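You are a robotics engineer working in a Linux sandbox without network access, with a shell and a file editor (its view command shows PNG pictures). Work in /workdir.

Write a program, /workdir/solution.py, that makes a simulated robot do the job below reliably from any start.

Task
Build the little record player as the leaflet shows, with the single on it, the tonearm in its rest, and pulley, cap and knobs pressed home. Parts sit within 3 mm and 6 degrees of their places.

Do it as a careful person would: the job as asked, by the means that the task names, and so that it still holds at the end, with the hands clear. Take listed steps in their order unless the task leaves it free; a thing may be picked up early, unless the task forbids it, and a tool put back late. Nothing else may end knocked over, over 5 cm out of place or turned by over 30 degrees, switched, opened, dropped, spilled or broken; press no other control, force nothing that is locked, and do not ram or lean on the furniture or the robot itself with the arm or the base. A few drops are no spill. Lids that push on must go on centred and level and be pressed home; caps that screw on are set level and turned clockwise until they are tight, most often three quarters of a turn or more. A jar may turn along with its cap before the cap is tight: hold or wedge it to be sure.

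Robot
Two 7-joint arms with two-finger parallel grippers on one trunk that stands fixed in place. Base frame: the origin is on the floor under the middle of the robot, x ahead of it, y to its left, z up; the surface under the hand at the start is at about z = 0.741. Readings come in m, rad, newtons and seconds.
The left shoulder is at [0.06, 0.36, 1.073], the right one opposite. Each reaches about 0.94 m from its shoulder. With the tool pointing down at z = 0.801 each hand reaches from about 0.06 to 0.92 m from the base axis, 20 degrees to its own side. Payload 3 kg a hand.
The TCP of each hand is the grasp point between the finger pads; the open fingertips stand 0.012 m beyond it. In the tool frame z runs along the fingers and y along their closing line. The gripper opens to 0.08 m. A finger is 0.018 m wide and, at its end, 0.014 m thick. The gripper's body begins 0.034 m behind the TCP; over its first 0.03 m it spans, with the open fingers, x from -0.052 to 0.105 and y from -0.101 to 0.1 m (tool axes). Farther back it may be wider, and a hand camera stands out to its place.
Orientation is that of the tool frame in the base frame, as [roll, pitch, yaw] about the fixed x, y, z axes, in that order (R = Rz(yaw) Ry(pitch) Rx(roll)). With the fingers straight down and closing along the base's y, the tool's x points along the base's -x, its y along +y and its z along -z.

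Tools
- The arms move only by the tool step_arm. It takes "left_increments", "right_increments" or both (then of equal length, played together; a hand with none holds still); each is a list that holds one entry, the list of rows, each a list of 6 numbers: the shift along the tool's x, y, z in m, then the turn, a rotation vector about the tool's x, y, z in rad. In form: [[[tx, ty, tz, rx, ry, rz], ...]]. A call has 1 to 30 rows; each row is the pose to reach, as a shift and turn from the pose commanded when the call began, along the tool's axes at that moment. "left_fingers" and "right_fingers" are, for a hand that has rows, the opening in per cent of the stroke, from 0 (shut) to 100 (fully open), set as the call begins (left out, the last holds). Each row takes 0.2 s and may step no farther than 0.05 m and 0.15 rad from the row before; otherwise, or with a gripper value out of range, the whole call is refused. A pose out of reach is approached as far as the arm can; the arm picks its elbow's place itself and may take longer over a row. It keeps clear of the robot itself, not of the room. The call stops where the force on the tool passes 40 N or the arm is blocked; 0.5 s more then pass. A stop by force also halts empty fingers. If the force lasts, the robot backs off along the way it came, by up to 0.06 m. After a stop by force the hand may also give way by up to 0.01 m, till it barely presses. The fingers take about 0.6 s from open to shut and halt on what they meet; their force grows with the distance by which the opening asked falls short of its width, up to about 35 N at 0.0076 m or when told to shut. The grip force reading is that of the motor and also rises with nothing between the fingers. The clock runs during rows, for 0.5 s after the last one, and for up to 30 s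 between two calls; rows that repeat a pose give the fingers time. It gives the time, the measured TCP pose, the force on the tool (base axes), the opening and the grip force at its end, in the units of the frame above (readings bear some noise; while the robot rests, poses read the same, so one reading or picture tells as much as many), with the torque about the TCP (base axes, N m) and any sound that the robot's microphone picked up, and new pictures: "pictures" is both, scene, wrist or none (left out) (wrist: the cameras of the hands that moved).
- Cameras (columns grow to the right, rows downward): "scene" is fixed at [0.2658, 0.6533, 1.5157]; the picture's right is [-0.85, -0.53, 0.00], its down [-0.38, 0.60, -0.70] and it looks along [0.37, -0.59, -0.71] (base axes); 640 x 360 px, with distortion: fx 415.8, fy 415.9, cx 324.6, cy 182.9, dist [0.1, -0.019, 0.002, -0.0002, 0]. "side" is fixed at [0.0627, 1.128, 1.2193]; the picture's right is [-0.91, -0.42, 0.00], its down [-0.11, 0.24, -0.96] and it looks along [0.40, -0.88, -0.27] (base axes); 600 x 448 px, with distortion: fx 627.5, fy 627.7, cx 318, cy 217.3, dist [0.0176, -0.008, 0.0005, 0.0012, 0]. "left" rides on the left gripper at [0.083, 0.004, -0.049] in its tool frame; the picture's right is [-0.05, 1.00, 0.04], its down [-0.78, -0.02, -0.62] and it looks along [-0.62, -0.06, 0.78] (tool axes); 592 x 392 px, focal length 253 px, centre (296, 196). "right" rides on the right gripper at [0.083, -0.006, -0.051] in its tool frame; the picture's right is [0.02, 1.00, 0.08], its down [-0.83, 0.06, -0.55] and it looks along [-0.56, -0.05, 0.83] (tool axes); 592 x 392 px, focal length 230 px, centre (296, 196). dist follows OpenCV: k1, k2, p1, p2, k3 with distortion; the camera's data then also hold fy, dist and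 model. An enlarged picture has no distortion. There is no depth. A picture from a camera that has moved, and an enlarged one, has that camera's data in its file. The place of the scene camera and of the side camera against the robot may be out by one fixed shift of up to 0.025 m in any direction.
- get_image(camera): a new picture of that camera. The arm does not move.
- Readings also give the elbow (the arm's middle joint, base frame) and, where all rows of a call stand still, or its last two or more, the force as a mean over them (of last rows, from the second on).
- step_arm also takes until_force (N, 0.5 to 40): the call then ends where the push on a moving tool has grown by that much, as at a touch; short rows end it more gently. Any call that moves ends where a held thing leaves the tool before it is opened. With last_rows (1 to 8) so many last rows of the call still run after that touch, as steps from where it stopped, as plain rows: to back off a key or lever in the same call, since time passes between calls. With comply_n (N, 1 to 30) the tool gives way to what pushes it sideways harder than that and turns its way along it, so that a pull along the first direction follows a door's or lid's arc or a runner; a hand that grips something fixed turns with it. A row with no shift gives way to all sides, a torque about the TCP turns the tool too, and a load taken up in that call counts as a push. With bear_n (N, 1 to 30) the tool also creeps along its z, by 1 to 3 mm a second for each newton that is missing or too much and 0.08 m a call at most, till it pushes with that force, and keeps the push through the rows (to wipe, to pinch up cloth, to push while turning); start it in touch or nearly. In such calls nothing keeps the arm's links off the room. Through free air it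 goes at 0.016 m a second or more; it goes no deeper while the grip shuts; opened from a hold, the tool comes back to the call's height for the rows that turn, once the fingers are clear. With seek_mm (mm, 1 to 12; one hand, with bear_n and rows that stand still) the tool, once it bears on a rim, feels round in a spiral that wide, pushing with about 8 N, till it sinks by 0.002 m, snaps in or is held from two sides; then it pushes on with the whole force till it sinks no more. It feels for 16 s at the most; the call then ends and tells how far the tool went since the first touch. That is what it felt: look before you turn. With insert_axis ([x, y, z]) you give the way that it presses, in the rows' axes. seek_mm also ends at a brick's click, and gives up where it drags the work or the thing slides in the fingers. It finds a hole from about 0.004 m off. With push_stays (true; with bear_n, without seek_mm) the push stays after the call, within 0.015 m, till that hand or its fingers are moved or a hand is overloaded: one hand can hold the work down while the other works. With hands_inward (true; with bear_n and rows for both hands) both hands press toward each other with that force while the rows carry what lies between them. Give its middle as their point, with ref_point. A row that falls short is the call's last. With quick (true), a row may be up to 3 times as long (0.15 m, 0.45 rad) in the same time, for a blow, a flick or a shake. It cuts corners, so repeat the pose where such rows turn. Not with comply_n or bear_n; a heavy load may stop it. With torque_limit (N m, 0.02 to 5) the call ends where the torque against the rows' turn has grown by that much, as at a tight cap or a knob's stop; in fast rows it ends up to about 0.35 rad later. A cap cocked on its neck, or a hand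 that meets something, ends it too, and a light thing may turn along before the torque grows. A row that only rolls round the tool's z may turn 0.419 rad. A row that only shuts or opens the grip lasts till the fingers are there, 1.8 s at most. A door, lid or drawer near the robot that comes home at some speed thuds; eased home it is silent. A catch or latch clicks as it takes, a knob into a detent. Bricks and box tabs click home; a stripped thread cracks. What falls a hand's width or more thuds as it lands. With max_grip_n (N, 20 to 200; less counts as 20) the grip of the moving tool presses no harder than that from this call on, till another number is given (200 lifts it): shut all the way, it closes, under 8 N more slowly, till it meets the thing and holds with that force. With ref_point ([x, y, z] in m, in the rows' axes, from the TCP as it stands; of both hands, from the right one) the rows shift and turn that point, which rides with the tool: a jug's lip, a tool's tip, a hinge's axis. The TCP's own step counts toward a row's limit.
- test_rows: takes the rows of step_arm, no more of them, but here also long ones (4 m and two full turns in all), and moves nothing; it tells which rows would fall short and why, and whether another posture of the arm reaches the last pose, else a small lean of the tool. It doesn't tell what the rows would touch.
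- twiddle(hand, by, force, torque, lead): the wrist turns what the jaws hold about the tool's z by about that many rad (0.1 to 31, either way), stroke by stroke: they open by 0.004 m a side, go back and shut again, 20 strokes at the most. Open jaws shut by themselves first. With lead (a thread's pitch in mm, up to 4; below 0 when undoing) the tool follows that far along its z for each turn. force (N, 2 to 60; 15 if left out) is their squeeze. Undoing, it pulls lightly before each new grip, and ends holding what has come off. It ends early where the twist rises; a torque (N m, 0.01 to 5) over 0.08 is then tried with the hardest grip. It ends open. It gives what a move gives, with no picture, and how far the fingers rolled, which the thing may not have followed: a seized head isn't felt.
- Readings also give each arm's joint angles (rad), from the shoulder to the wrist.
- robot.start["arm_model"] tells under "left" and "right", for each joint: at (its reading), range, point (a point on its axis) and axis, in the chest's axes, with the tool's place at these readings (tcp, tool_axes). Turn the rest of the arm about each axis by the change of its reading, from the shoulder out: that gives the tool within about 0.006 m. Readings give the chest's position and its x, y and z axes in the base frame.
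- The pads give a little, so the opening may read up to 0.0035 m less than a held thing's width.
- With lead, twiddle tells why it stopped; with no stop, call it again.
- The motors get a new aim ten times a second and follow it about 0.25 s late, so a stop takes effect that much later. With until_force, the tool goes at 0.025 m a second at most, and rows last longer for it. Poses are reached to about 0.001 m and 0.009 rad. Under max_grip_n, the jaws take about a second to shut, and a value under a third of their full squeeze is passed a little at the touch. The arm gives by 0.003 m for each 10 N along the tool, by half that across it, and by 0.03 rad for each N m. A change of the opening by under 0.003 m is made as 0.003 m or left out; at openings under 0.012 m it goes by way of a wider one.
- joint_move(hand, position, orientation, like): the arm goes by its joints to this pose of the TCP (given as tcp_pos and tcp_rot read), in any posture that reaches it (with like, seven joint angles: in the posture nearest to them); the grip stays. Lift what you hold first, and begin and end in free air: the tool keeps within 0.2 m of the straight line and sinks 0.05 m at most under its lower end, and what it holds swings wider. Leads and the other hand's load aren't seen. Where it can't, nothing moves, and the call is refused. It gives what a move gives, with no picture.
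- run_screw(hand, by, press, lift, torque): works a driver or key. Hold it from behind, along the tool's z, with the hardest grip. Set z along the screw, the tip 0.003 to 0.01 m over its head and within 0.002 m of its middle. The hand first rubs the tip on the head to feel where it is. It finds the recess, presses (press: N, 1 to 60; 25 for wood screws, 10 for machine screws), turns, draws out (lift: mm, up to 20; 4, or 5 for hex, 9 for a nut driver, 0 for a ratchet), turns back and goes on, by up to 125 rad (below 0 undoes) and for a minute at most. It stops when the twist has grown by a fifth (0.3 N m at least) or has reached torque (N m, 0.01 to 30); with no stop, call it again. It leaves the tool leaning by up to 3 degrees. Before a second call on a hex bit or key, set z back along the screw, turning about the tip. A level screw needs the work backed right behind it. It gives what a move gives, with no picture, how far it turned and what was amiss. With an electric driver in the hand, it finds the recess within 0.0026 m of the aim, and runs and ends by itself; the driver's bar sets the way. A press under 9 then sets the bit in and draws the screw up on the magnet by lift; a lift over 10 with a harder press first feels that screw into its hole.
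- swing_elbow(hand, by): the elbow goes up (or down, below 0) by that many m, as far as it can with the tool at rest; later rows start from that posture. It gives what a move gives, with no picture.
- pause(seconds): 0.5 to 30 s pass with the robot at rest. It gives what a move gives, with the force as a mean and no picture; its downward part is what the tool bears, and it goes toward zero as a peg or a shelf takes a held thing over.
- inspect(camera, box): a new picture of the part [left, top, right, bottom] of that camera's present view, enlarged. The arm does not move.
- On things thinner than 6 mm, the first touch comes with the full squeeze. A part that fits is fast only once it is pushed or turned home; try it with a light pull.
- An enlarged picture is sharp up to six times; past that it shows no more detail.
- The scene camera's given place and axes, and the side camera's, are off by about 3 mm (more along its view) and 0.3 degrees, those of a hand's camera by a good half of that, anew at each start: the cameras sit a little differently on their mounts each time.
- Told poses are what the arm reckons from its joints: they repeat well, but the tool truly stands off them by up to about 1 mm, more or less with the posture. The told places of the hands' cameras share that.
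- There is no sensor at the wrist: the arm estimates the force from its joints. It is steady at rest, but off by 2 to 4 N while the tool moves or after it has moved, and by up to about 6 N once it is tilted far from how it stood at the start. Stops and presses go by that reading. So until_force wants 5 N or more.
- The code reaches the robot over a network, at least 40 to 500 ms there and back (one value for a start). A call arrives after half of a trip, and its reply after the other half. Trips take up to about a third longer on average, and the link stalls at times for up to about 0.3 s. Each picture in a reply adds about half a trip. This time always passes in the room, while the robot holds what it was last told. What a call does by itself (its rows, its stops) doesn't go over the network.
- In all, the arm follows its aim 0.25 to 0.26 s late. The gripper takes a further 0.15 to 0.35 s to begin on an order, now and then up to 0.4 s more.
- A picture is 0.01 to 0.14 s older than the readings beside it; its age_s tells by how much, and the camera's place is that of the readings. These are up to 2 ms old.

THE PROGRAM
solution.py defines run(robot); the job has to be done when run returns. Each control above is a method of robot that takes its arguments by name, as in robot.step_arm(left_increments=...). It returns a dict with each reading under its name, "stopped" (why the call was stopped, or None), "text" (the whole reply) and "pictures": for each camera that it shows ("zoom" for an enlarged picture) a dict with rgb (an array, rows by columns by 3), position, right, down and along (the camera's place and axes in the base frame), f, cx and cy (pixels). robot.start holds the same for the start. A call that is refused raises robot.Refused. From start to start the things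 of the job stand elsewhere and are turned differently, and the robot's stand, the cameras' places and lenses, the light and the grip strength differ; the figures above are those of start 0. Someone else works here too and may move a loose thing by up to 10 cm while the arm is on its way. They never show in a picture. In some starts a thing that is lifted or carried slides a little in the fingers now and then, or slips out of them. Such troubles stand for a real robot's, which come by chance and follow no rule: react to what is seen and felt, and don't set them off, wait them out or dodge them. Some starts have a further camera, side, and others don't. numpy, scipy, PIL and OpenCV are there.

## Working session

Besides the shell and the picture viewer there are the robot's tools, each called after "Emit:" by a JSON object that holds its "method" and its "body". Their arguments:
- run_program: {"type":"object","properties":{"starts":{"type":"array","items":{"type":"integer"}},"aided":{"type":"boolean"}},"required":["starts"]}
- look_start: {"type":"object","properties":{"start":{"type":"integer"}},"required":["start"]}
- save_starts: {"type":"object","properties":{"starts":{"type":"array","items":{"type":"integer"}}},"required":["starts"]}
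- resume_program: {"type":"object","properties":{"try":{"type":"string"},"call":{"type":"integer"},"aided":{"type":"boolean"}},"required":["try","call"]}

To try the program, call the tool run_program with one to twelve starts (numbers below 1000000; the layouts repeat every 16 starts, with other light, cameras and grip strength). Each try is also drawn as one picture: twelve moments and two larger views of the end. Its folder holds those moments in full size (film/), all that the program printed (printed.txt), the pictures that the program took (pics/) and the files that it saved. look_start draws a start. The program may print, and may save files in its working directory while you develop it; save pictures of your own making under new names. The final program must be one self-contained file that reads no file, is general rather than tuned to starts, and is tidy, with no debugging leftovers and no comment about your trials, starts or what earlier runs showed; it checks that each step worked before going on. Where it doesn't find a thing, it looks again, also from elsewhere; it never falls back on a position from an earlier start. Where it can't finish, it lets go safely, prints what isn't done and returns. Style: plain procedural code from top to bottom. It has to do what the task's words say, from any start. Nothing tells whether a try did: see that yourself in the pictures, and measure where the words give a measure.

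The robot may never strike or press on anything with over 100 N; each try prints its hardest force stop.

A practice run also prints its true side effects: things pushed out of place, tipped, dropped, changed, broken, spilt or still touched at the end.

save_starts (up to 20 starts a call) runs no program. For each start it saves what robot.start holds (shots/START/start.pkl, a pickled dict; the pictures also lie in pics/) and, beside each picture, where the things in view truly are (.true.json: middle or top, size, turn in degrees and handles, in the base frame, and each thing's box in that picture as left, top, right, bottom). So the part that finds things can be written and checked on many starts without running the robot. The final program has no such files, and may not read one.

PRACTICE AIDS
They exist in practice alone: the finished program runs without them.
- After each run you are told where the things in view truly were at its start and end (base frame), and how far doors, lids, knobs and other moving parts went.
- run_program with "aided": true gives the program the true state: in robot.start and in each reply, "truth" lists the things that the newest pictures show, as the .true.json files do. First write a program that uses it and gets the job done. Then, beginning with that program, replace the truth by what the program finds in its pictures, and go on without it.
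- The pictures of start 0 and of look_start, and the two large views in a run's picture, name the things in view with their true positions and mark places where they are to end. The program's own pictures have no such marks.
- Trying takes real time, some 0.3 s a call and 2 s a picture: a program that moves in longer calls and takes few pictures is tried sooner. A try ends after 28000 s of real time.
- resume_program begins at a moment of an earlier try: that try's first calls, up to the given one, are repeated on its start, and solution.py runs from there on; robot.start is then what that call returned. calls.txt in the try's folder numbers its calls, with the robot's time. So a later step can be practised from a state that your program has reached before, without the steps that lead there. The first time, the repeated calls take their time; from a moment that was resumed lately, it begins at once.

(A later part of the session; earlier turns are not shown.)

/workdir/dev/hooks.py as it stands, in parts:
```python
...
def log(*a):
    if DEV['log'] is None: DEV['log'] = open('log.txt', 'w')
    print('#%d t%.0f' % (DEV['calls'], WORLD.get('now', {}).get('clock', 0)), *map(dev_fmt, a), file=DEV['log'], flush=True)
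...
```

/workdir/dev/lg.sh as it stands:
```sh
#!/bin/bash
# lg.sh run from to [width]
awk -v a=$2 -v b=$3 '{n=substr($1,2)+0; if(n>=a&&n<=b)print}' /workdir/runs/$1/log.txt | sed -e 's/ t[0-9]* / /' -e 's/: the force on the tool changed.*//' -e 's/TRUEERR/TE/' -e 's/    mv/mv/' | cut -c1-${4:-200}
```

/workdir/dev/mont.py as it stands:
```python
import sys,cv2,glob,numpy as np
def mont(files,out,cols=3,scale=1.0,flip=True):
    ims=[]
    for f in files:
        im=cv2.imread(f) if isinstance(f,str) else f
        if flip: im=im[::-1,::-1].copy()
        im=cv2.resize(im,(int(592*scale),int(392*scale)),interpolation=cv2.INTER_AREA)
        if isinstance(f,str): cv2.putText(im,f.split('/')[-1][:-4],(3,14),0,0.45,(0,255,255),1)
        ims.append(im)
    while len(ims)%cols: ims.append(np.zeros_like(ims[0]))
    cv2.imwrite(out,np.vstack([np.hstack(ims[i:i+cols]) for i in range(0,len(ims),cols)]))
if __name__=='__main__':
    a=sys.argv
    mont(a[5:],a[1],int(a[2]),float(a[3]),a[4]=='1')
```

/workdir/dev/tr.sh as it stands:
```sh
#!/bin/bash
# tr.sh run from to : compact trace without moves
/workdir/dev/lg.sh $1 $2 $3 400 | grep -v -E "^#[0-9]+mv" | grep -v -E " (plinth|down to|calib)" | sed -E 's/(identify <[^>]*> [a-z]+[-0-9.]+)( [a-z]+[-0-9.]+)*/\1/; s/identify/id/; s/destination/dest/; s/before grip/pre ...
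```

Emit:
{"method": "run_program", "body": {"starts": [130,128,132,135,137,138], "aided": true}}

```text
start 130: the program ran to its end; ended at 1555 s after 669 calls; force stops 0; side effects: none; picture: runs/032_start130/film.png
truly, at the start (base frame, m): record player plinth middle [0.684, 0.013, 0.794], turned -93.0 degrees; idler wheel middle [0.524, 0.276, 0.753], turned -35.0 degrees; white bearing ring middle [0.471, 0.184, 0.75], turned -127.0 degrees; spoked platter middle [0.672, 0.308, 0.756], turned -129.0 degrees; yellow single adaptor middle [0.503, 0.18, 0.755], turned 68.0 degrees; vinyl single middle [0.73, -0.241, 0.782], turned -51.0 degrees; arm pillar middle [0.483, -0.093, 0.753], turned -164.0 degrees; red arm rest middle [0.493, -0.132, 0.758], turned -177.0 degrees; tonearm middle [0.53, 0.025, 0.771], turned -173.0 degrees; brass counterweight middle [0.804, -0.132, 0.755], turned 80.0 degrees; motor pulley middle [0.612, 0.192, 0.755], turned 22.0 degrees; steel pivot cap middle [0.747, -0.335, 0.756], turned 128.0 degrees; cream knob middle [0.529, -0.21, 0.756], turned -38.0 degrees; cream knob middle [0.554, -0.175, 0.756], turned 46.0 degrees; record player project board middle [0.647, 0.019, 0.763], turned -83.0 degrees; record player leaflet middle [0.94, 0.119, 0.872], turned -85.0 degrees
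truly, at the end (base frame, m): record player plinth middle [0.685, 0.013, 0.794], turned -93.0 degrees; idler wheel middle [0.749, -0.02, 0.803], turned -38.0 degrees; white bearing ring middle [0.687, 0.05, 0.794], turned 172.0 degrees; spoked platter middle [0.687, 0.05, 0.805], turned -124.0 degrees; yellow single adaptor middle [0.686, 0.05, 0.818], turned 68.0 degrees; vinyl single middle [0.686, 0.05, 0.813], turned -67.0 degrees; arm pillar middle [0.74, -0.087, 0.804], turned -167.0 degrees; red arm rest middle [0.657, -0.083, 0.809], turned -94.0 degrees; tonearm middle [0.688, -0.089, 0.827], turned -94.0 degrees; brass counterweight middle [0.77, -0.09, 0.833], turned 77.0 degrees; motor pulley middle [0.751, -0.041, 0.803], turned 83.0 degrees; steel pivot cap middle [0.74, -0.087, 0.839], turned 124.0 degrees; cream knob middle [0.603, -0.031, 0.8], turned -27.0 degrees; cream knob middle [0.611, 0.128, 0.8], turned 12.0 degrees
JUDGE tonearm [-0.4 -0.3 -2] t0 y-1.0
calls 669 pics 217 real 2168 cpu 181
The record player is built.

start 128: the program ran to its end; ended at 1810 s after 855 calls; force stops 0; side effects: none; picture: runs/032_start128/film.png
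truly, at the start (base frame, m): record player plinth middle [0.624, -0.043, 0.797], turned -90.0 degrees; idler wheel middle [0.466, 0.268, 0.755], turned 49.0 degrees; white bearing ring middle [0.456, 0.204, 0.754], turned -23.0 degrees; spoked platter middle [0.644, 0.223, 0.758], turned 167.0 degrees; yellow single adaptor middle [0.47, 0.152, 0.757], turned -76.0 degrees; vinyl single middle [0.642, -0.3, 0.785], turned -104.0 degrees; arm pillar middle [0.441, -0.213, 0.765], turned -116.0 degrees; red arm rest middle [0.417, -0.446, 0.76], turned -120.0 degrees; tonearm middle [0.471, -0.009, 0.773], turned -180.0 degrees; brass counterweight middle [0.484, 0.308, 0.757], turned -11.0 degrees; motor pulley middle [0.588, -0.38, 0.757], turned 40.0 degrees; steel pivot cap middle [0.589, -0.223, 0.758], turned -4.0 degrees; cream knob middle [0.423, -0.276, 0.749], turned 144.0 degrees; cream knob middle [0.453, -0.373, 0.758], turned -7.0 degrees; record player project board middle [0.589, -0.029, 0.765], turned -90.0 degrees; record player leaflet middle [0.907, 0.164, 0.878], turned -98.0 degrees
truly, at the end (base frame, m): record player plinth middle [0.624, -0.043, 0.797], turned -90.0 degrees; idler wheel middle [0.692, -0.073, 0.806], turned 49.0 degrees; white bearing ring middle [0.624, -0.005, 0.797], turned -23.0 degrees; spoked platter middle [0.624, -0.005, 0.808], turned 165.0 degrees; yellow single adaptor middle [0.624, -0.005, 0.822], turned -80.0 degrees; vinyl single middle [0.624, -0.005, 0.817], turned -105.0 degrees; arm pillar middle [0.686, -0.142, 0.807], turned -120.0 degrees; red arm rest middle [0.601, -0.142, 0.812], turned -90.0 degrees; tonearm middle [0.633, -0.147, 0.831], turned -90.0 degrees; brass counterweight middle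 [0.717, -0.142, 0.837], turned -63.0 degrees; motor pulley middle [0.695, -0.094, 0.806], turned 109.0 degrees; steel pivot cap middle [0.686, -0.142, 0.842], turned -31.0 degrees; cream knob middle [0.543, 0.07, 0.804], turned -6.0 degrees; cream knob middle [0.544, -0.092, 0.804], turned 7.0 degrees
JUDGE all tight
calls 855 pics 280 real 2541 cpu 351
The record player is built.

start 132: the program ran to its end; ended at 1692 s after 614 calls; force stops 1, the hardest at 40 N; side effects: none; picture: runs/032_start132/film.png
truly, at the start (base frame, m): record player plinth middle [0.671, 0.003, 0.803], turned -91.0 degrees; idler wheel middle [0.486, -0.018, 0.76], turned 64.0 degrees; white bearing ring middle [0.549, 0.206, 0.759], turned -160.0 degrees; spoked platter middle [0.68, 0.324, 0.763], turned 178.0 degrees; yellow single adaptor middle [0.512, 0.187, 0.762], turned -34.0 degrees; vinyl single middle [0.678, -0.28, 0.79], turned -83.0 degrees; arm pillar middle [0.559, -0.219, 0.77], turned -138.0 degrees; red arm rest middle [0.458, -0.171, 0.765], turned 129.0 degrees; tonearm middle [0.509, 0.017, 0.778], turned 179.0 degrees; brass counterweight middle [0.63, -0.174, 0.762], turned 42.0 degrees; motor pulley middle [0.569, 0.302, 0.762], turned -12.0 degrees; steel pivot cap middle [0.554, -0.308, 0.763], turned 154.0 degrees; cream knob middle [0.495, -0.159, 0.763], turned -79.0 degrees; cream knob middle [0.609, -0.385, 0.763], turned -66.0 degrees; record player project board middle [0.627, -0.004, 0.77], turned -91.0 degrees
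truly, at the end (base frame, m): record player plinth middle [0.671, 0.003, 0.803], turned -91.0 degrees; idler wheel middle [0.738, -0.029, 0.812], turned 153.0 degrees; white bearing ring middle [0.672, 0.041, 0.802], turned -161.0 degrees; spoked platter middle [0.672, 0.041, 0.814], turned 179.0 degrees; yellow single adaptor middle [0.672, 0.041, 0.827], turned -35.0 degrees; vinyl single middle [0.672, 0.041, 0.822], turned -91.0 degrees; arm pillar middle [0.731, -0.098, 0.813], turned -141.0 degrees; red arm rest middle [0.646, -0.097, 0.818], turned 90.0 degrees; tonearm middle [0.559, -0.069, 0.769], turned 87.0 degrees; brass counterweight middle [0.63, -0.174, 0.762], turned 42.0 degrees; motor pulley middle [0.741, -0.05, 0.811], turned 28.0 degrees; steel pivot cap middle [0.554, -0.308, 0.763], turned 154.0 degrees; cream knob middle [0.495, -0.159, 0.763], turned -79.0 degrees; cream knob middle [0.609, -0.385, 0.763], turned -66.0 degrees
FAILED tonearm 609
JUDGE tonearm [-31.1 -120 -69.3] t90 y-2.0; cap [213 -174 -86.6] t0 y0; weight [77.4 -132 -82.1] t0 y0; knob [279 -91.3 -46.5] t0 y0; knob [115 -91.3 -46.5] t0 y0
calls 614 pics 209 real 2500 cpu 586
Not done, these parts are not in their seats: tonearm, cap, weight, knob, knob

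start 135: the program ran to its end; ended at 2113 s after 755 calls; force stops 0; side effects: none; picture: runs/032_start135/film.png
truly, at the start (base frame, m): record player plinth middle [0.62, 0.08, 0.787], turned -101.0 degrees; idler wheel middle [0.533, 0.351, 0.746], turned 115.0 degrees; white bearing ring middle [0.517, 0.426, 0.745], turned 20.0 degrees; spoked platter middle [0.679, 0.304, 0.749], turned 175.0 degrees; yellow single adaptor middle [0.48, 0.249, 0.747], turned -95.0 degrees; vinyl single middle [0.631, -0.211, 0.775], turned 74.0 degrees; arm pillar middle [0.72, -0.181, 0.755], turned 78.0 degrees; red arm rest middle [0.421, -0.069, 0.751], turned -162.0 degrees; tonearm middle [0.476, 0.084, 0.763], turned 177.0 degrees; brass counterweight middle [0.495, -0.114, 0.748], turned -123.0 degrees; motor pulley middle [0.657, -0.11, 0.748], turned -118.0 degrees; steel pivot cap middle [0.545, 0.399, 0.749], turned -22.0 degrees; cream knob middle [0.564, -0.118, 0.749], turned -78.0 degrees; cream knob middle [0.484, -0.178, 0.749], turned 92.0 degrees; record player project board middle [0.591, 0.059, 0.756], turned -93.0 degrees; record player leaflet middle [0.907, 0.195, 0.869], turned -96.0 degrees
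truly, at the end (base frame, m): record player plinth middle [0.62, 0.081, 0.787], turned -100.0 degrees; idler wheel middle [0.679, 0.04, 0.796], turned 122.0 degrees; white bearing ring middle [0.626, 0.117, 0.787], turned 24.0 degrees; spoked platter middle [0.626, 0.117, 0.798], turned 169.0 degrees; yellow single adaptor middle [0.626, 0.117, 0.811], turned -88.0 degrees; vinyl single middle [0.626, 0.118, 0.806], turned 68.0 degrees; arm pillar middle [0.662, -0.026, 0.797], turned 82.0 degrees; red arm rest middle [0.579, -0.012, 0.802], turned -100.0 degrees; tonearm middle [0.5, 0.049, 0.754], turned 77.0 degrees; brass counterweight middle [0.495, -0.114, 0.748], turned -123.0 degrees; steel pivot cap middle [0.545, 0.399, 0.749], turned -22.0 degrees; cream knob middle [0.562, -0.115, 0.749], turned -85.0 degrees; cream knob middle [0.484, -0.178, 0.749], turned 92.0 degrees
FAILED tonearm 750
JUDGE tonearm [-50.3 -121 -67.4] t90 y-3.0; cap [-398 -190 -83.4] t0 y0; weight [116 -181 -79] t0 y0; knob [315 56.9 -44.2] t0 y0; knob [154 56.9 -44.2] t0 y0
calls 755 pics 280 real 3103 cpu 937
Not done, these parts are not in their seats: tonearm, cap, weight, knob, knob

start 137: the program ran to its end; ended at 784 s after 373 calls; force stops 0; side effects: none; picture: runs/032_start137/film.png
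truly, at the start (base frame, m): record player plinth middle [0.638, 0.037, 0.798], turned -95.0 degrees; idler wheel middle [0.494, 0.302, 0.756], turned 17.0 degrees; white bearing ring middle [0.429, 0.215, 0.755], turned 147.0 degrees; spoked platter middle [0.629, 0.303, 0.759], turned -136.0 degrees; yellow single adaptor middle [0.482, 0.164, 0.758], turned 17.0 degrees; vinyl single middle [0.689, -0.246, 0.785], turned 113.0 degrees; arm pillar middle [0.548, -0.353, 0.765], turned 43.0 degrees; red arm rest middle [0.495, -0.255, 0.77], turned -87.0 degrees; tonearm middle [0.485, 0.022, 0.774], turned -173.0 degrees; brass counterweight middle [0.645, -0.396, 0.749], turned 50.0 degrees; motor pulley middle [0.645, 0.196, 0.758], turned -148.0 degrees; steel pivot cap middle [0.482, -0.327, 0.75], turned 66.0 degrees; cream knob middle [0.482, -0.116, 0.759], turned 95.0 degrees; cream knob middle [0.596, -0.212, 0.759], turned -126.0 degrees; record player leaflet middle [0.921, 0.161, 0.88], turned -96.0 degrees; record player project board middle [0.604, 0.016, 0.766], turned -83.0 degrees
truly, at the end (base frame, m): record player plinth middle [0.638, 0.037, 0.798], turned -95.0 degrees; idler wheel middle [0.702, 0.002, 0.807], turned 11.0 degrees; white bearing ring middle [0.642, 0.075, 0.797], turned 132.0 degrees; spoked platter middle [0.642, 0.075, 0.808], turned -141.0 degrees; yellow single adaptor middle [0.597, 0.095, 0.806], turned 14.0 degrees; vinyl single middle [0.689, -0.246, 0.785], turned 113.0 degrees; arm pillar middle [0.548, -0.353, 0.765], turned 43.0 degrees; red arm rest middle [0.495, -0.255, 0.77], turned -87.0 degrees; tonearm middle [0.486, 0.022, 0.774], turned -173.0 degrees; brass counterweight middle [0.645, -0.396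, 0.749], turned 50.0 degrees; motor pulley middle [0.703, -0.02, 0.806], turned 105.0 degrees; steel pivot cap middle [0.482, -0.327, 0.75], turned 66.0 degrees; cream knob middle [0.482, -0.116, 0.759], turned 95.0 degrees; cream knob middle [0.596, -0.212, 0.759], turned -126.0 degrees; purple band t-shirt middle [0.717, 0.629, 0.786], its own corners (two of the hem, then the upper outer ends) [[0.587, 0.614, 0.747], [0.722, 0.655, 0.744], [0.63, 0.496, 0.743], [0.631, 0.684, 0.743]], the middle of its top edge [0.848, 0.616, 0.747], 13% lying open
FAILED adaptor 368
JUDGE adaptor [-16.8 -45.9 -16.6] t24 y0; single [315 75.5 -32.4] t0 y0; rest [205 -93.8 -42.8] t0 y8.0; pillar [298 -117 -43.1] t0 y0; tonearm [-75.1 -159 -57.9] t0 y-78.0; cap [278 -185 -93] t0 y0; weight [332 -47.6 -88.6] t0 y0; knob [278 -61.6 -44.6] t0 y0; knob [117 -61.6 -44.6] t0 y0
calls 373 pics 134 real 1058 cpu 141
Not done, these parts are not in their seats: adaptor, single, rest, pillar, tonearm, cap, weight, knob, knob

start 138: the program ran to its end; ended at 2151 s after 833 calls; force stops 1, the hardest at 40 N; side effects: none; picture: runs/032_start138/film.png
truly, at the start (base frame, m): record player plinth middle [0.538, -0.177, 0.796], turned -108.0 degrees; idler wheel middle [0.387, 0.218, 0.753], turned 64.0 degrees; white bearing ring middle [0.406, 0.071, 0.753], turned 14.0 degrees; spoked platter middle [0.539, 0.101, 0.757], turned 90.0 degrees; yellow single adaptor middle [0.429, 0.012, 0.756], turned 95.0 degrees; vinyl single middle [0.536, -0.435, 0.783], turned -94.0 degrees; arm pillar middle [0.376, -0.519, 0.764], turned -162.0 degrees; red arm rest middle [0.317, -0.334, 0.759], turned -134.0 degrees; tonearm middle [0.394, -0.129, 0.772],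 turned 174.0 degrees; brass counterweight middle [0.416, -0.565, 0.747], turned 22.0 degrees; motor pulley middle [0.44, 0.218, 0.756], turned 30.0 degrees; steel pivot cap middle [0.622, -0.405, 0.757], turned -57.0 degrees; cream knob middle [0.44, -0.436, 0.757], turned 114.0 degrees; cream knob middle [0.472, -0.551, 0.752], turned -44.0 degrees; record player project board middle [0.509, -0.159, 0.764], turned -96.0 degrees; record player leaflet middle [0.9, -0.135, 0.865], turned -97.0 degrees
truly, at the end (base frame, m): record player plinth middle [0.541, -0.174, 0.796], turned -109.0 degrees; idler wheel middle [0.595, -0.224, 0.805], turned 57.0 degrees; white bearing ring middle [0.554, -0.138, 0.796], turned 9.0 degrees; spoked platter middle [0.554, -0.138, 0.807], turned 86.0 degrees; yellow single adaptor middle [0.554, -0.138, 0.82], turned 91.0 degrees; vinyl single middle [0.554, -0.138, 0.815], turned -59.0 degrees; arm pillar middle [0.566, -0.287, 0.806], turned -166.0 degrees; red arm rest middle [0.487, -0.258, 0.811], turned -109.0 degrees; tonearm middle [0.515, 0.073, 0.763], turned -145.0 degrees; brass counterweight middle [0.416, -0.565, 0.747], turned 22.0 degrees; motor pulley middle [0.591, -0.245, 0.805], turned 4.0 degrees; steel pivot cap middle [0.622, -0.405, 0.757], turned -57.0 degrees; cream knob middle [0.44, -0.436, 0.757], turned 114.0 degrees; cream knob middle [0.472, -0.552, 0.752], turned -45.0 degrees; folded purple t-shirt middle [0.623, 0.734, 0.77], turned -94.0 degrees; folded purple t-shirt middle [0.629, 0.727, 0.749], turned -97.0 degrees
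FAILED tonearm 828
JUDGE tonearm [-328 -114 -68] t90 y-36.0; cap [93.3 90.4 -85.1] t0 y0; weight [312 -83.4 -89.7] t0 y0; knob [393 70.4 -45.7] t0 y0; knob [232 70.4 -45.7] t0 y0
calls 833 pics 272 real 3181 cpu 740
Not done, these parts are not in their seats: tonearm, cap, weight, knob, knob
```

```bash
cd /workdir && cat > dev/ta.sh <<'E'
#!/bin/bash
# tonearm story of a run
n=$(grep "DROPPED tonearm" /workdir/runs/$1/log.txt | head -1 | cut -d' ' -f1 | tr -d '#')
m=$(grep "== cap" /workdir/runs/$1/log.txt | head -1 | cut -d' ' -f1 | tr -d '#')
/workdir/dev/tr.sh $1 ${2:-$n} ${3:-${m:-9999}} 150 | grep -v -E "==|UNTANGLE|untangled" | sed -E 's/ change \[[^]]*\] / /; s/(\.[0-9])[0-9]+([] ])/\1\2/g; s/tonearm //'
E
chmod +x dev/ta.sh; dev/ta.sh 032_start132; grep -h "passed its limit" runs/032_start13[28]/log.txt | cut -c1-170
```

```text
#393 DROPPED <536 -38.1 822 y89 t161>
#393 LOST <536 -38.1 822 y89 t161>
#400 id <546 -38.1 766 y177 t91.2> tone0.5 TE [-0.5 0.3 0.4] tilt 90
#400 grip 34.4 left <545 -53.1 782 y-3 t178> 0.0625
#403 pre 0.6 [0.9 -0.5 0.1] TE [0.4 -0.2 0.5] tilt 90
#406 EMPTY
#413 id <547 -40.1 765 y176 t89.9> tone0.3 TE [-0.2 4.1 2.6] tilt 90
#417 id <547 -43.5 766 y176 t90.8> tone0.6 TE [0.1 0.8 0.6] tilt 90
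#417 grip 37.4 left <546 -58.6 782 y-4 t178> 0.0625
#419 pre 0.6 [0.0 -0.2 0.0] TE [0.3 0.5 0.7] tilt 90
#422 EMPTY
#429 id <546 -50.4 765 y175 t90.8> tone0.5 TE [0.8 -0.3 -0.1] tilt 90
#429 grip 36.9 left <544 -65.4 781 y-5 t178> 0.0625
#431 pre 0.6 [0.1 -0.0 0.0] TE [1.1 -0.4 -0] tilt 90
#434 EMPTY
#441 id <546 -55.3 766 y173 t90.1> tone0.5 TE [0.8 -0.3 -2] tilt 90
#441 grip 37 left <544 -69.5 783 y173 t175> 0.0625
#444 pre 0.1 [0.6 0.1 -0.0] TE [1.5 -0.1 -2] tilt 90
#447 EMPTY
#455 id <547 -70.6 766 y174 t10.1> tone0.3 TE [-8.7 2.2 -0.2] tilt 90
#459 id <542 -114 766 y173 t115> tone0.3 TE [-8.6 -42 -8.9] tilt 90
#464 id <548 -70.9 765 y173 t89.7> tone0.5 TE [0.2 0.9 1.2] tilt 90
#468 id <547 -71.1 766 y173 t90.0> tone0.5 TE [-0.3 0.8 0.4] tilt 90
#468 grip 34.6 left <545 -86.2 782 y173 t171> 0.0625
#471 pre 0.6 [0.1 0.0 -0] TE [-0.3 0.8 0.4] tilt 90
#474 EMPTY
#482 id <538 -88.9 787 y172 t25.7> tone0.3 TE [-7.4 -5.3 -1.9] tilt 90
#486 id <541 -87.5 770 y177 t6.1> tone0.2 TE [-8.4 0.3 0.6] tilt 90
#491 id <543 -86.3 771 y178 t6.1> tone0.2 TE [-7.7 1.4 0.2] tilt 90
#495 id <543 -87.5 766 y176 t90.3> tone0.4 TE [1.8 -0.2 -5.7] tilt 90
#500 id <543 -86.5 765 y176 t89.3> tone0.4 TE [1.7 0.9 -4.3] tilt 90
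#500 grip 33.6 left <542 -100 783 y176 t169> 0.0625
#504 pre 0.4 [0.2 -0.7 0] TE [1.4 0.2 -4.3] tilt 90
#507 EMPTY
#515 id <551 -102 762 y176 t6.6> tone0.3 TE [-7.4 0.5 -2.5] tilt 90
#520 id <550 -101 766 y175 t3.9> tone0.2 TE [-7.8 1.6 -0.1] tilt 90
#524 id <550 -99.9 766 y175 t89.3> tone0.5 TE [0.1 2.2 1.9] tilt 90
#524 grip 36.9 left <548 -115 782 y-5 t179> 0.0625
#528 pre 0.6 [0.0 -1.8 0.0] TE [-0.2 0.3 1.9] tilt 90
#531 EMPTY
#538 id <565 62.6 761 y-6 t96.1> tone0.3 TE [-1.5 64.5 3.2] tilt 90
#542 id <551 -101 766 y175 t64.4> tone0.4 TE [-1.4 6.3 1.4] tilt 90
#546 id <551 -102 765 y175 t91.0> tone0.3 TE [0.8 4.2 0.7] tilt 90
#550 id <550 -106 766 y175 t89.2> tone0.6 TE [0.4 0.8 0.9] tilt 90
#550 grip 40.5 left <549 -121 782 y-5 t178> 0.0625
#552 pre 0.6 [-0.3 -0.0 0.1] TE [0.5 0.7 1] tilt 90
#555 EMPTY
#562 id <550 -108 767 y175 t89.6> tone0.4 TE [-1 1.4 2.5] tilt 90
#566 id <551 -110 766 y175 t91.2> tone0.6 TE [-0.3 -0.2 1.1] tilt 90
#566 grip 40.7 left <550 -125 782 y-5 t178> 0.0625
#568 pre 0.6 [-0.3 0.1 0.0] TE [-0.2 -0.2 1.1] tilt 90
#571 EMPTY
#578 id <551 -113 766 y176 t89.9> tone0.4 TE [-0.9 0.6 3.3] tilt 90
#582 id <551 -113 766 y175 t91.1> tone0.6 TE [-0.3 0.5 1.4] tilt 90
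#582 grip 44.4 left <549 -128 783 y-5 t178> 0.0625
#584 pre 0.5 [-0.3 0.1 0.0] TE [-0.3 0.6 1.4] tilt 90
#587 EMPTY
#594 id <551 -115 767 y176 t90.6> tone0.3 TE [-0.4 3.6 2.8] tilt 90
#598 id <552 -115 766 y175 t90.6> tone0.4 TE [0.4 4 1.7] tilt 90
#602 id <551 -118 766 y175 t88.7> tone0.5 TE [-0.1 0.9 1.2] tilt 90
#602 grip 90
#602 grip 43.1 left <544 -133 782 y-5 t178> 0.0625
#604 pre 0.6 [-0.6 -0.1 0.0] TE [-0.2 0.7 1.2] tilt 90
#607 EMPTY
#609 FAILED <551 -118 766 y175 t88.7>
#614 JUDGE [-31.1 -120 -69.3] t90 y-2.0; cap [213 -174 -86.6] t0 y0; weight [77.4 -132 -82.1] t0 y0; knob [279 -91.3 -46.5] t0 y0; knob [115 -
#474 t1144    mv l <546.8 -87.5 788.0 y173 t171.1> err [0.9 -1.31 5.8] F [-3.2 2 7.7] w0.0 g18 stops so far: 1, the hardest at 40 N stopped in row 1 (left hand): the forc
#759 t1906    mv l <575.9 94.2 768.3 y-59 t170.7> err [-0.25 -0.15 0.76] F [-2.2 -0.9 0.9] w12.8 g31 stops so far: 1, the hardest at 40 N stopped in row 2 (left hand): th
```

```bash
cd /workdir && dev/lg.sh 032_start132 404 407 130; dev/lg.sh 032_start132 421 422 130; python dev/mont.py /tmp/m.png 3 0.62 0 runs/032_start132/o400*0.jpg runs/032_start132/o403*.jpg runs/032_start132/o419*.jpg
```

```text
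#404mv l <542.8 -52.3 817.3 y-4 t178.5> err [-2.25 -0.08 -1.33] F [-2 2.2 -0.7] w63.0 g0 q 1.1 0.7 -0.4 1.9 0.5 0.7 0.3
#405mv l <544.3 -53.7 781.6 y-4 t178.5> err [-2.03 -0.07 -0.96] F [-3.2 0.5 3.9] w63.0 g0 q 1.1 0.8 -0.4 1.8 0.5 0.6 0.3
#406mv l <546.1 -53.7 786.6 y-3 t178.5> err [0.07 -0.06 4.18] F [-2 3.5 8.4] w0.0 g22 q 1.1 0.7 -0.4 1.8 0.5 0.6 0.3
#406 EMPTY
#407mv l <545.0 -54.3 787.0 y-4 t178.5> err [-1.1 -0.6 0.4] F [-1.5 0.7 3] w16.8 g0 q 1.1 0.7 -0.4 1.8 0.5 0.6 0.3
#421mv l <546.3 -59.1 782.7 y-4 t178.6> err [0 -0.25 0.31] F [-0.5 0.4 1] w62.6 g0 q 1.1 0.8 -0.4 1.8 0.5 0.6 0.3
#422mv l <546.8 -59.5 786.5 y-4 t178.6> err [0.5 -0.62 4.06] F [-0.9 2.2 8.1] w0.0 g21 q 1.1 0.7 -0.4 1.8 0.5 0.6 0.3
#422 EMPTY
```

View /tmp/m.png

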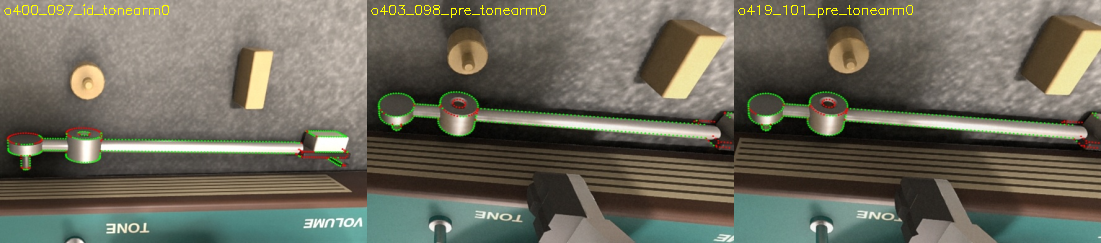

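```bash
cd /workdir && for r in 135 138 130 128; do echo "--- $r"; dev/ta.sh 032_start$r | grep -v -E " pre |JUDGE" | awk '{if($2=="id"){last=$0;n++}else{if(last)print last, "x" n; last="";n=0; print}}' | sed -E 's/ TE \[[^]]*\]//' | cut -c1-78 | head -44 | paste -sd'|' ; done
```

```text
--- 135
#475 DROPPED <485 52.6 799 y87 t161>|#475 LOST <485 52.6 799 y87 t161>|#499 id <493 28.5 750 y166 t91.0> tone0.6 tilt 90 x5|#499 grip 39.9 left <489 14.0 766 y166 t171> 0.0614|#505 EMPTY|#517 id <490 13.5 750 y166 t92.1> tone0.4 tilt 90 x2|#517 grip 39.9 left <486 -0.9 766 y166 t171> 0.0614|#523 EMPTY|#544 id <528 132 708 y-22 t92.9> tone0.3 tilt 90 x4|#544 SEARCH 1 0 ['tonearm']|#548 leads [0.4]|#552 id <501 -5.5 775 y167 t69.2> tone-0.0 tilt 90 x1|#552 leads [0.4 0.4 0.4]|#564 id <542 177 761 y-14 t81.7> tone-0.0 tilt 90 x3|#564 SEARCH 1 1 ['tonearm']|#569 leads [0.3]|#573 id <518 121 779 y-15 t10.4> tone-0.1 tilt 90 x1|#573 leads [0.3 0.4 0.4]|#585 id <520 145 757 y-12 t81.6> tone-0.1 tilt 90 x3|#585 SEARCH 6 0 ['tonearm']|#611 leads [0.4 0.4 0.4 0.4 0.4 0.4]|#616 id <845 36.8 746 y-2 t87.4> tone0.0 tilt 90 x1|#616 leads [0.4 0.4 0.5 0.4 0.4 0.3 0.4 0.4 0.4 0.4 0.4 0.5 0.4 0.4 0.4 0.4 0.|#631 id <425 -1.2 753 y3 t107> tone0.1 tilt 90 x3|#631 SEARCH 1 2 ['tonearm']|#636 leads [0.4]|#640 id <450 208 757 y-6 t4.5> tone-0.4 tilt 90 x1|#640 leads [0.4 0.4 0.4]|#652 id <507 32.1 798 y169 t86.4> tone0.1 tilt 90 x3|#652 SEARCH 6 1 ['tonearm']|#680 leads [0.4 0.3 0.3 0.4 0.3 0.3]|#688 id <525 146 770 y-16 t3.8> tone-0.6 tilt 90 x1|#688 leads [0.4 0.4 0.4 0.3 0.4 0.3 0.3 0.4 0.4 0.4 0.4 0.4 0.3 0.3 0.3 0.3 0.|#703 id <727 -243 732 y177 t68.2> tone-0.1 tilt 90 x3|#703 SEARCH 6 2 ['tonearm']|#729 leads [0.3 0.3 0.4 0.4 0.4 0.4]|#734 id <455 288 766 y-7 t10.9> tone-0.4 tilt 90 x1|#734 leads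 [0.3 0.3 0.3 0.3 0.3 0.4 0.4 0.4 0.3 0.4 0.4 0.4 0.4 0.3 0.4 0.4 0.|#750 id <573 -329 707 y91 t92.5> tone0.1 tilt 90 x3|#750 FAILED <490 13.5 750 y166 t92.1>
--- 138
#560 DROPPED <405 -162 808 y84 t169>|#560 LOST <405 -162 808 y84 t169>|#580 id <408 -183 759 y168 t90.2> tone0.6 tilt 90 x4|#580 grip 37.2 right <405 -198 775 y-12 t179> 0.0618|#585 EMPTY|#604 id <408 -186 759 y165 t89.9> tone0.5 tilt 90 x4|#604 grip 39.6 left <404 -201 776 y-15 t171> 0.0618|#611 EMPTY|#619 id <405 -196 759 y166 t90.9> tone0.6 tilt 90 x1|#619 grip 37 right <401 -210 775 y166 t171> 0.0618|#625 EMPTY|#641 id <404 -199 759 y166 t89.9> tone0.6 tilt 90 x3|#641 grip 40.2 right <400 -214 775 y-14 t179> 0.0618|#647 EMPTY|#658 id <403 -202 759 y165 t90.2> tone0.5 tilt 90 x2|#658 grip 42.7 left <399 -217 776 y-15 t178> 0.0618|#665 EMPTY|#685 id <399 -218 759 y164 t91.2> tone0.6 tilt 90 x4|#685 grip 35.4 left <395 -233 775 y-16 t162> 0.0618|#692 EMPTY|#713 id <380 -228 760 y150 t90.7> tone0.5 tilt 90 x4|#713 grip 29.9 left <380 -228 768 y-120 t166> 0.0234|#722 held [0.5 0.6 0.6] [-11.9 -2.0 -1.9] tilt 77|#722 dest 20.6 <560 87.7 805 y-65 t134> False|#724 held [0.3 0.5 0.5] [-1.4 0.8 0.8] tilt 44|#724 dest 19.7 <560 87.8 804 y-60 t134> False|#754 id <576 94.2 759 y-148 t90.6> tone0.5 tilt 90 x6|#754 grip 21.9 left <576 94.3 767 y-58 t170> 0.0304|#761 held [0.4 0.5 0.6] [8.7 7.4 -0.4] tilt 100|#761 dest 19.7 <564 81.8 805 y35 t134> False|#763 LOST <574 92.6 819 y-47 t176>|#770 id <578 89.7 759 y-144 t91.8> tone0.5 tilt 90 x1|#770 grip 22 left <578 89.8 767 y-54 t170> 0.0304|#777 LOST <578 89.7 792 y-54 t170>|#784 id <574 86.0 760 y-145 t89.9> tone0.5 tilt 90 x1|#784 grip 21.7 left <574 86.0 767 y-55 t170> 0.0304|#791 held [0.4 0.6 0.6] [5.9 2.7 -0.1] tilt 100|#791 dest 19.1 <562 82.8 804 y-60 t134> False|#793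 held [0.5 0.5 0.5] [-3.0 -1.8 0.2] tilt 45|#793 dest 18.2 <559 88.4 804 y-60 t134> False|#815 id <574 95.6 759 y-149 t92.1> tone0.5 tilt 90 x4|#815 grip 22 left <574 95.7 767 y-59 t170> 0.0304|#822 held [0.5 0.5 0.6] [7.0 6.8 -0.6] tilt 99|#822 dest 19.7 <564 81.5 805 y35 t134> False
--- 130
#461 DROPPED <554 -3.5 806 y97 t162>|#461 LOST <554 -3.5 806 y97 t162>|#468 id <565 -27.1 755 y-173 t1.0> tone0.7 tilt 1 x1|#468 grip 90|#468 grip 36.1 left <562 -57.7 774 y-0 t179> 0.0186|#479 held [0.7] [-1.6 -0.0 -1.9] tilt 1|#479 dest 13.6 <671 258 774 y60 t180> False|#481 held [0.6 0.6 0.6] [3.5 -0.2 4.6] tilt 0|#481 dest 13 <671 257 782 y60 t180> False|#490 id <647 274 754 y-114 t1.8> tone0.6 tilt 1 x1|#490 grip 5.6 left <647 274 762 y-24 t172> 0.032|#497 held [0.6 0.6 0.6] [-1.0 1.1 0.3] tilt 1|#497 dest 3.5 <740 -86.9 831 y-3 t170> True|#499 held [0.6] [-1.1 0.0 -0.0] tilt 2|#499 dest 3.0 <741 -86.9 832 y-3 t169> True|#502 MET at 21.1 rise 21.1|#504 SEEK [-0.3 0.7 13.9]|#507 held [0.1 0.4 0.6] [2.4 9.5 1.3] tilt 9|#507 dest 2.8 <739 -87.3 831 y-2 t160> True|#509 held [0.6] [-1.9 0.0 0.6] tilt 1|#509 dest 2.3 <740 -87.2 832 y-2 t160> True|#512 MET at 20.8 rise 21.1|#514 SEEK [-1.7 0.5 0.3]|#526 id <747 -335 756 y0 t0.2> cap0.7 tilt 0 x2|#526 grip cap 4.0 right <747 -335 762 y60 t179> 0.0288
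--- 128
#485 DROPPED <497 -38.8 808 y90 t166>|#485 LOST <497 -38.8 808 y90 t166>|#492 id <499 -63.3 756 y179 t1.1> tone0.7 tilt 1 x1|#492 grip 29.4 right <499 -94.7 776 y30 t178> 0.0117|#499 held [0.7] [0.4 0.0 0.3] tilt 1|#499 dest 3.5 <716 -141 849 y122 t179> True|#504 DROPPED <629 -112 864 y85 t179>|#504 LOST <629 -112 864 y85 t179>|#515 id <531 -68.2 802 y-96 t156> tone0.3 tilt 157 x2|#515 grip 32.3 left <528 -67.9 810 y-10 t169> 0.0305|#523 held [0.5 0.6 0.6] [9.6 1.4 3.9] tilt 155|#523 dest 29 <604 221 806 y21 t133> False|#525 held [0.6] [2.4 -0.4 0.6] tilt 137|#525 dest 28.5 <604 221 806 y21 t133> False|#534 id <599 237 761 y-68 t176> tone0.5 tilt 177 x1|#534 grip 30.4 left <599 237 769 y23 t165> 0.0305|#541 held [0.4 0.5 0.5] [-5.7 2.0 -1.1] tilt 164|#541 dest 27.8 <604 231 804 y-0 t134> False|#543 held [0.5 0.5 0.6] [-8.9 -2.2 -0] tilt 136|#543 dest 27.8 <600 233 804 y-0 t134> False|#552 id <599 225 761 y-92 t176> tone0.5 tilt 177 x1|#552 grip 30.8 left <599 225 768 y-2 t174> 0.0305|#559 held [0.6] [-2.5 1.2 0.1] tilt 175|#559 dest 28.4 <603 230 804 y-0 t134> False|#561 held [0.6] [-3.0 -2.2 -0.1] tilt 134|#561 dest 28.6 <604 222 804 y30 t134> False|#563 held [0.5] [5.2 1.0 -0.0] tilt 134|#563 dest 28.4 <601 232 804 y-0 t134> False|#565 held [0.6] [-1.1 -1.1 0.0] tilt 134|#565 dest 27.6 <600 232 804 y-0 t134> False|#578 id <599 184 756 y-97 t1.1> tone0.7 tilt 1 x2|#578 grip 5.5 right <600 184 765 y-7 t172> 0.0324|#587 held [0.7] [-0.1 0.9 -0.0] tilt 1|#587 dest 2.3 <685 -143 835 y0 t170> True|#589 held [0.7] [-0.0 -0.1 -0] tilt 1|#589 dest 2.3 <685 -143 835 y0 t170> True|#592 MET at 13.3 rise 21.5|#604 id <587 -223 757 y-0 t0.5> cap0.7 tilt 0 x2|#604 grip cap 4.5 right <587 -223 763 y75 t179> 0.0291
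```

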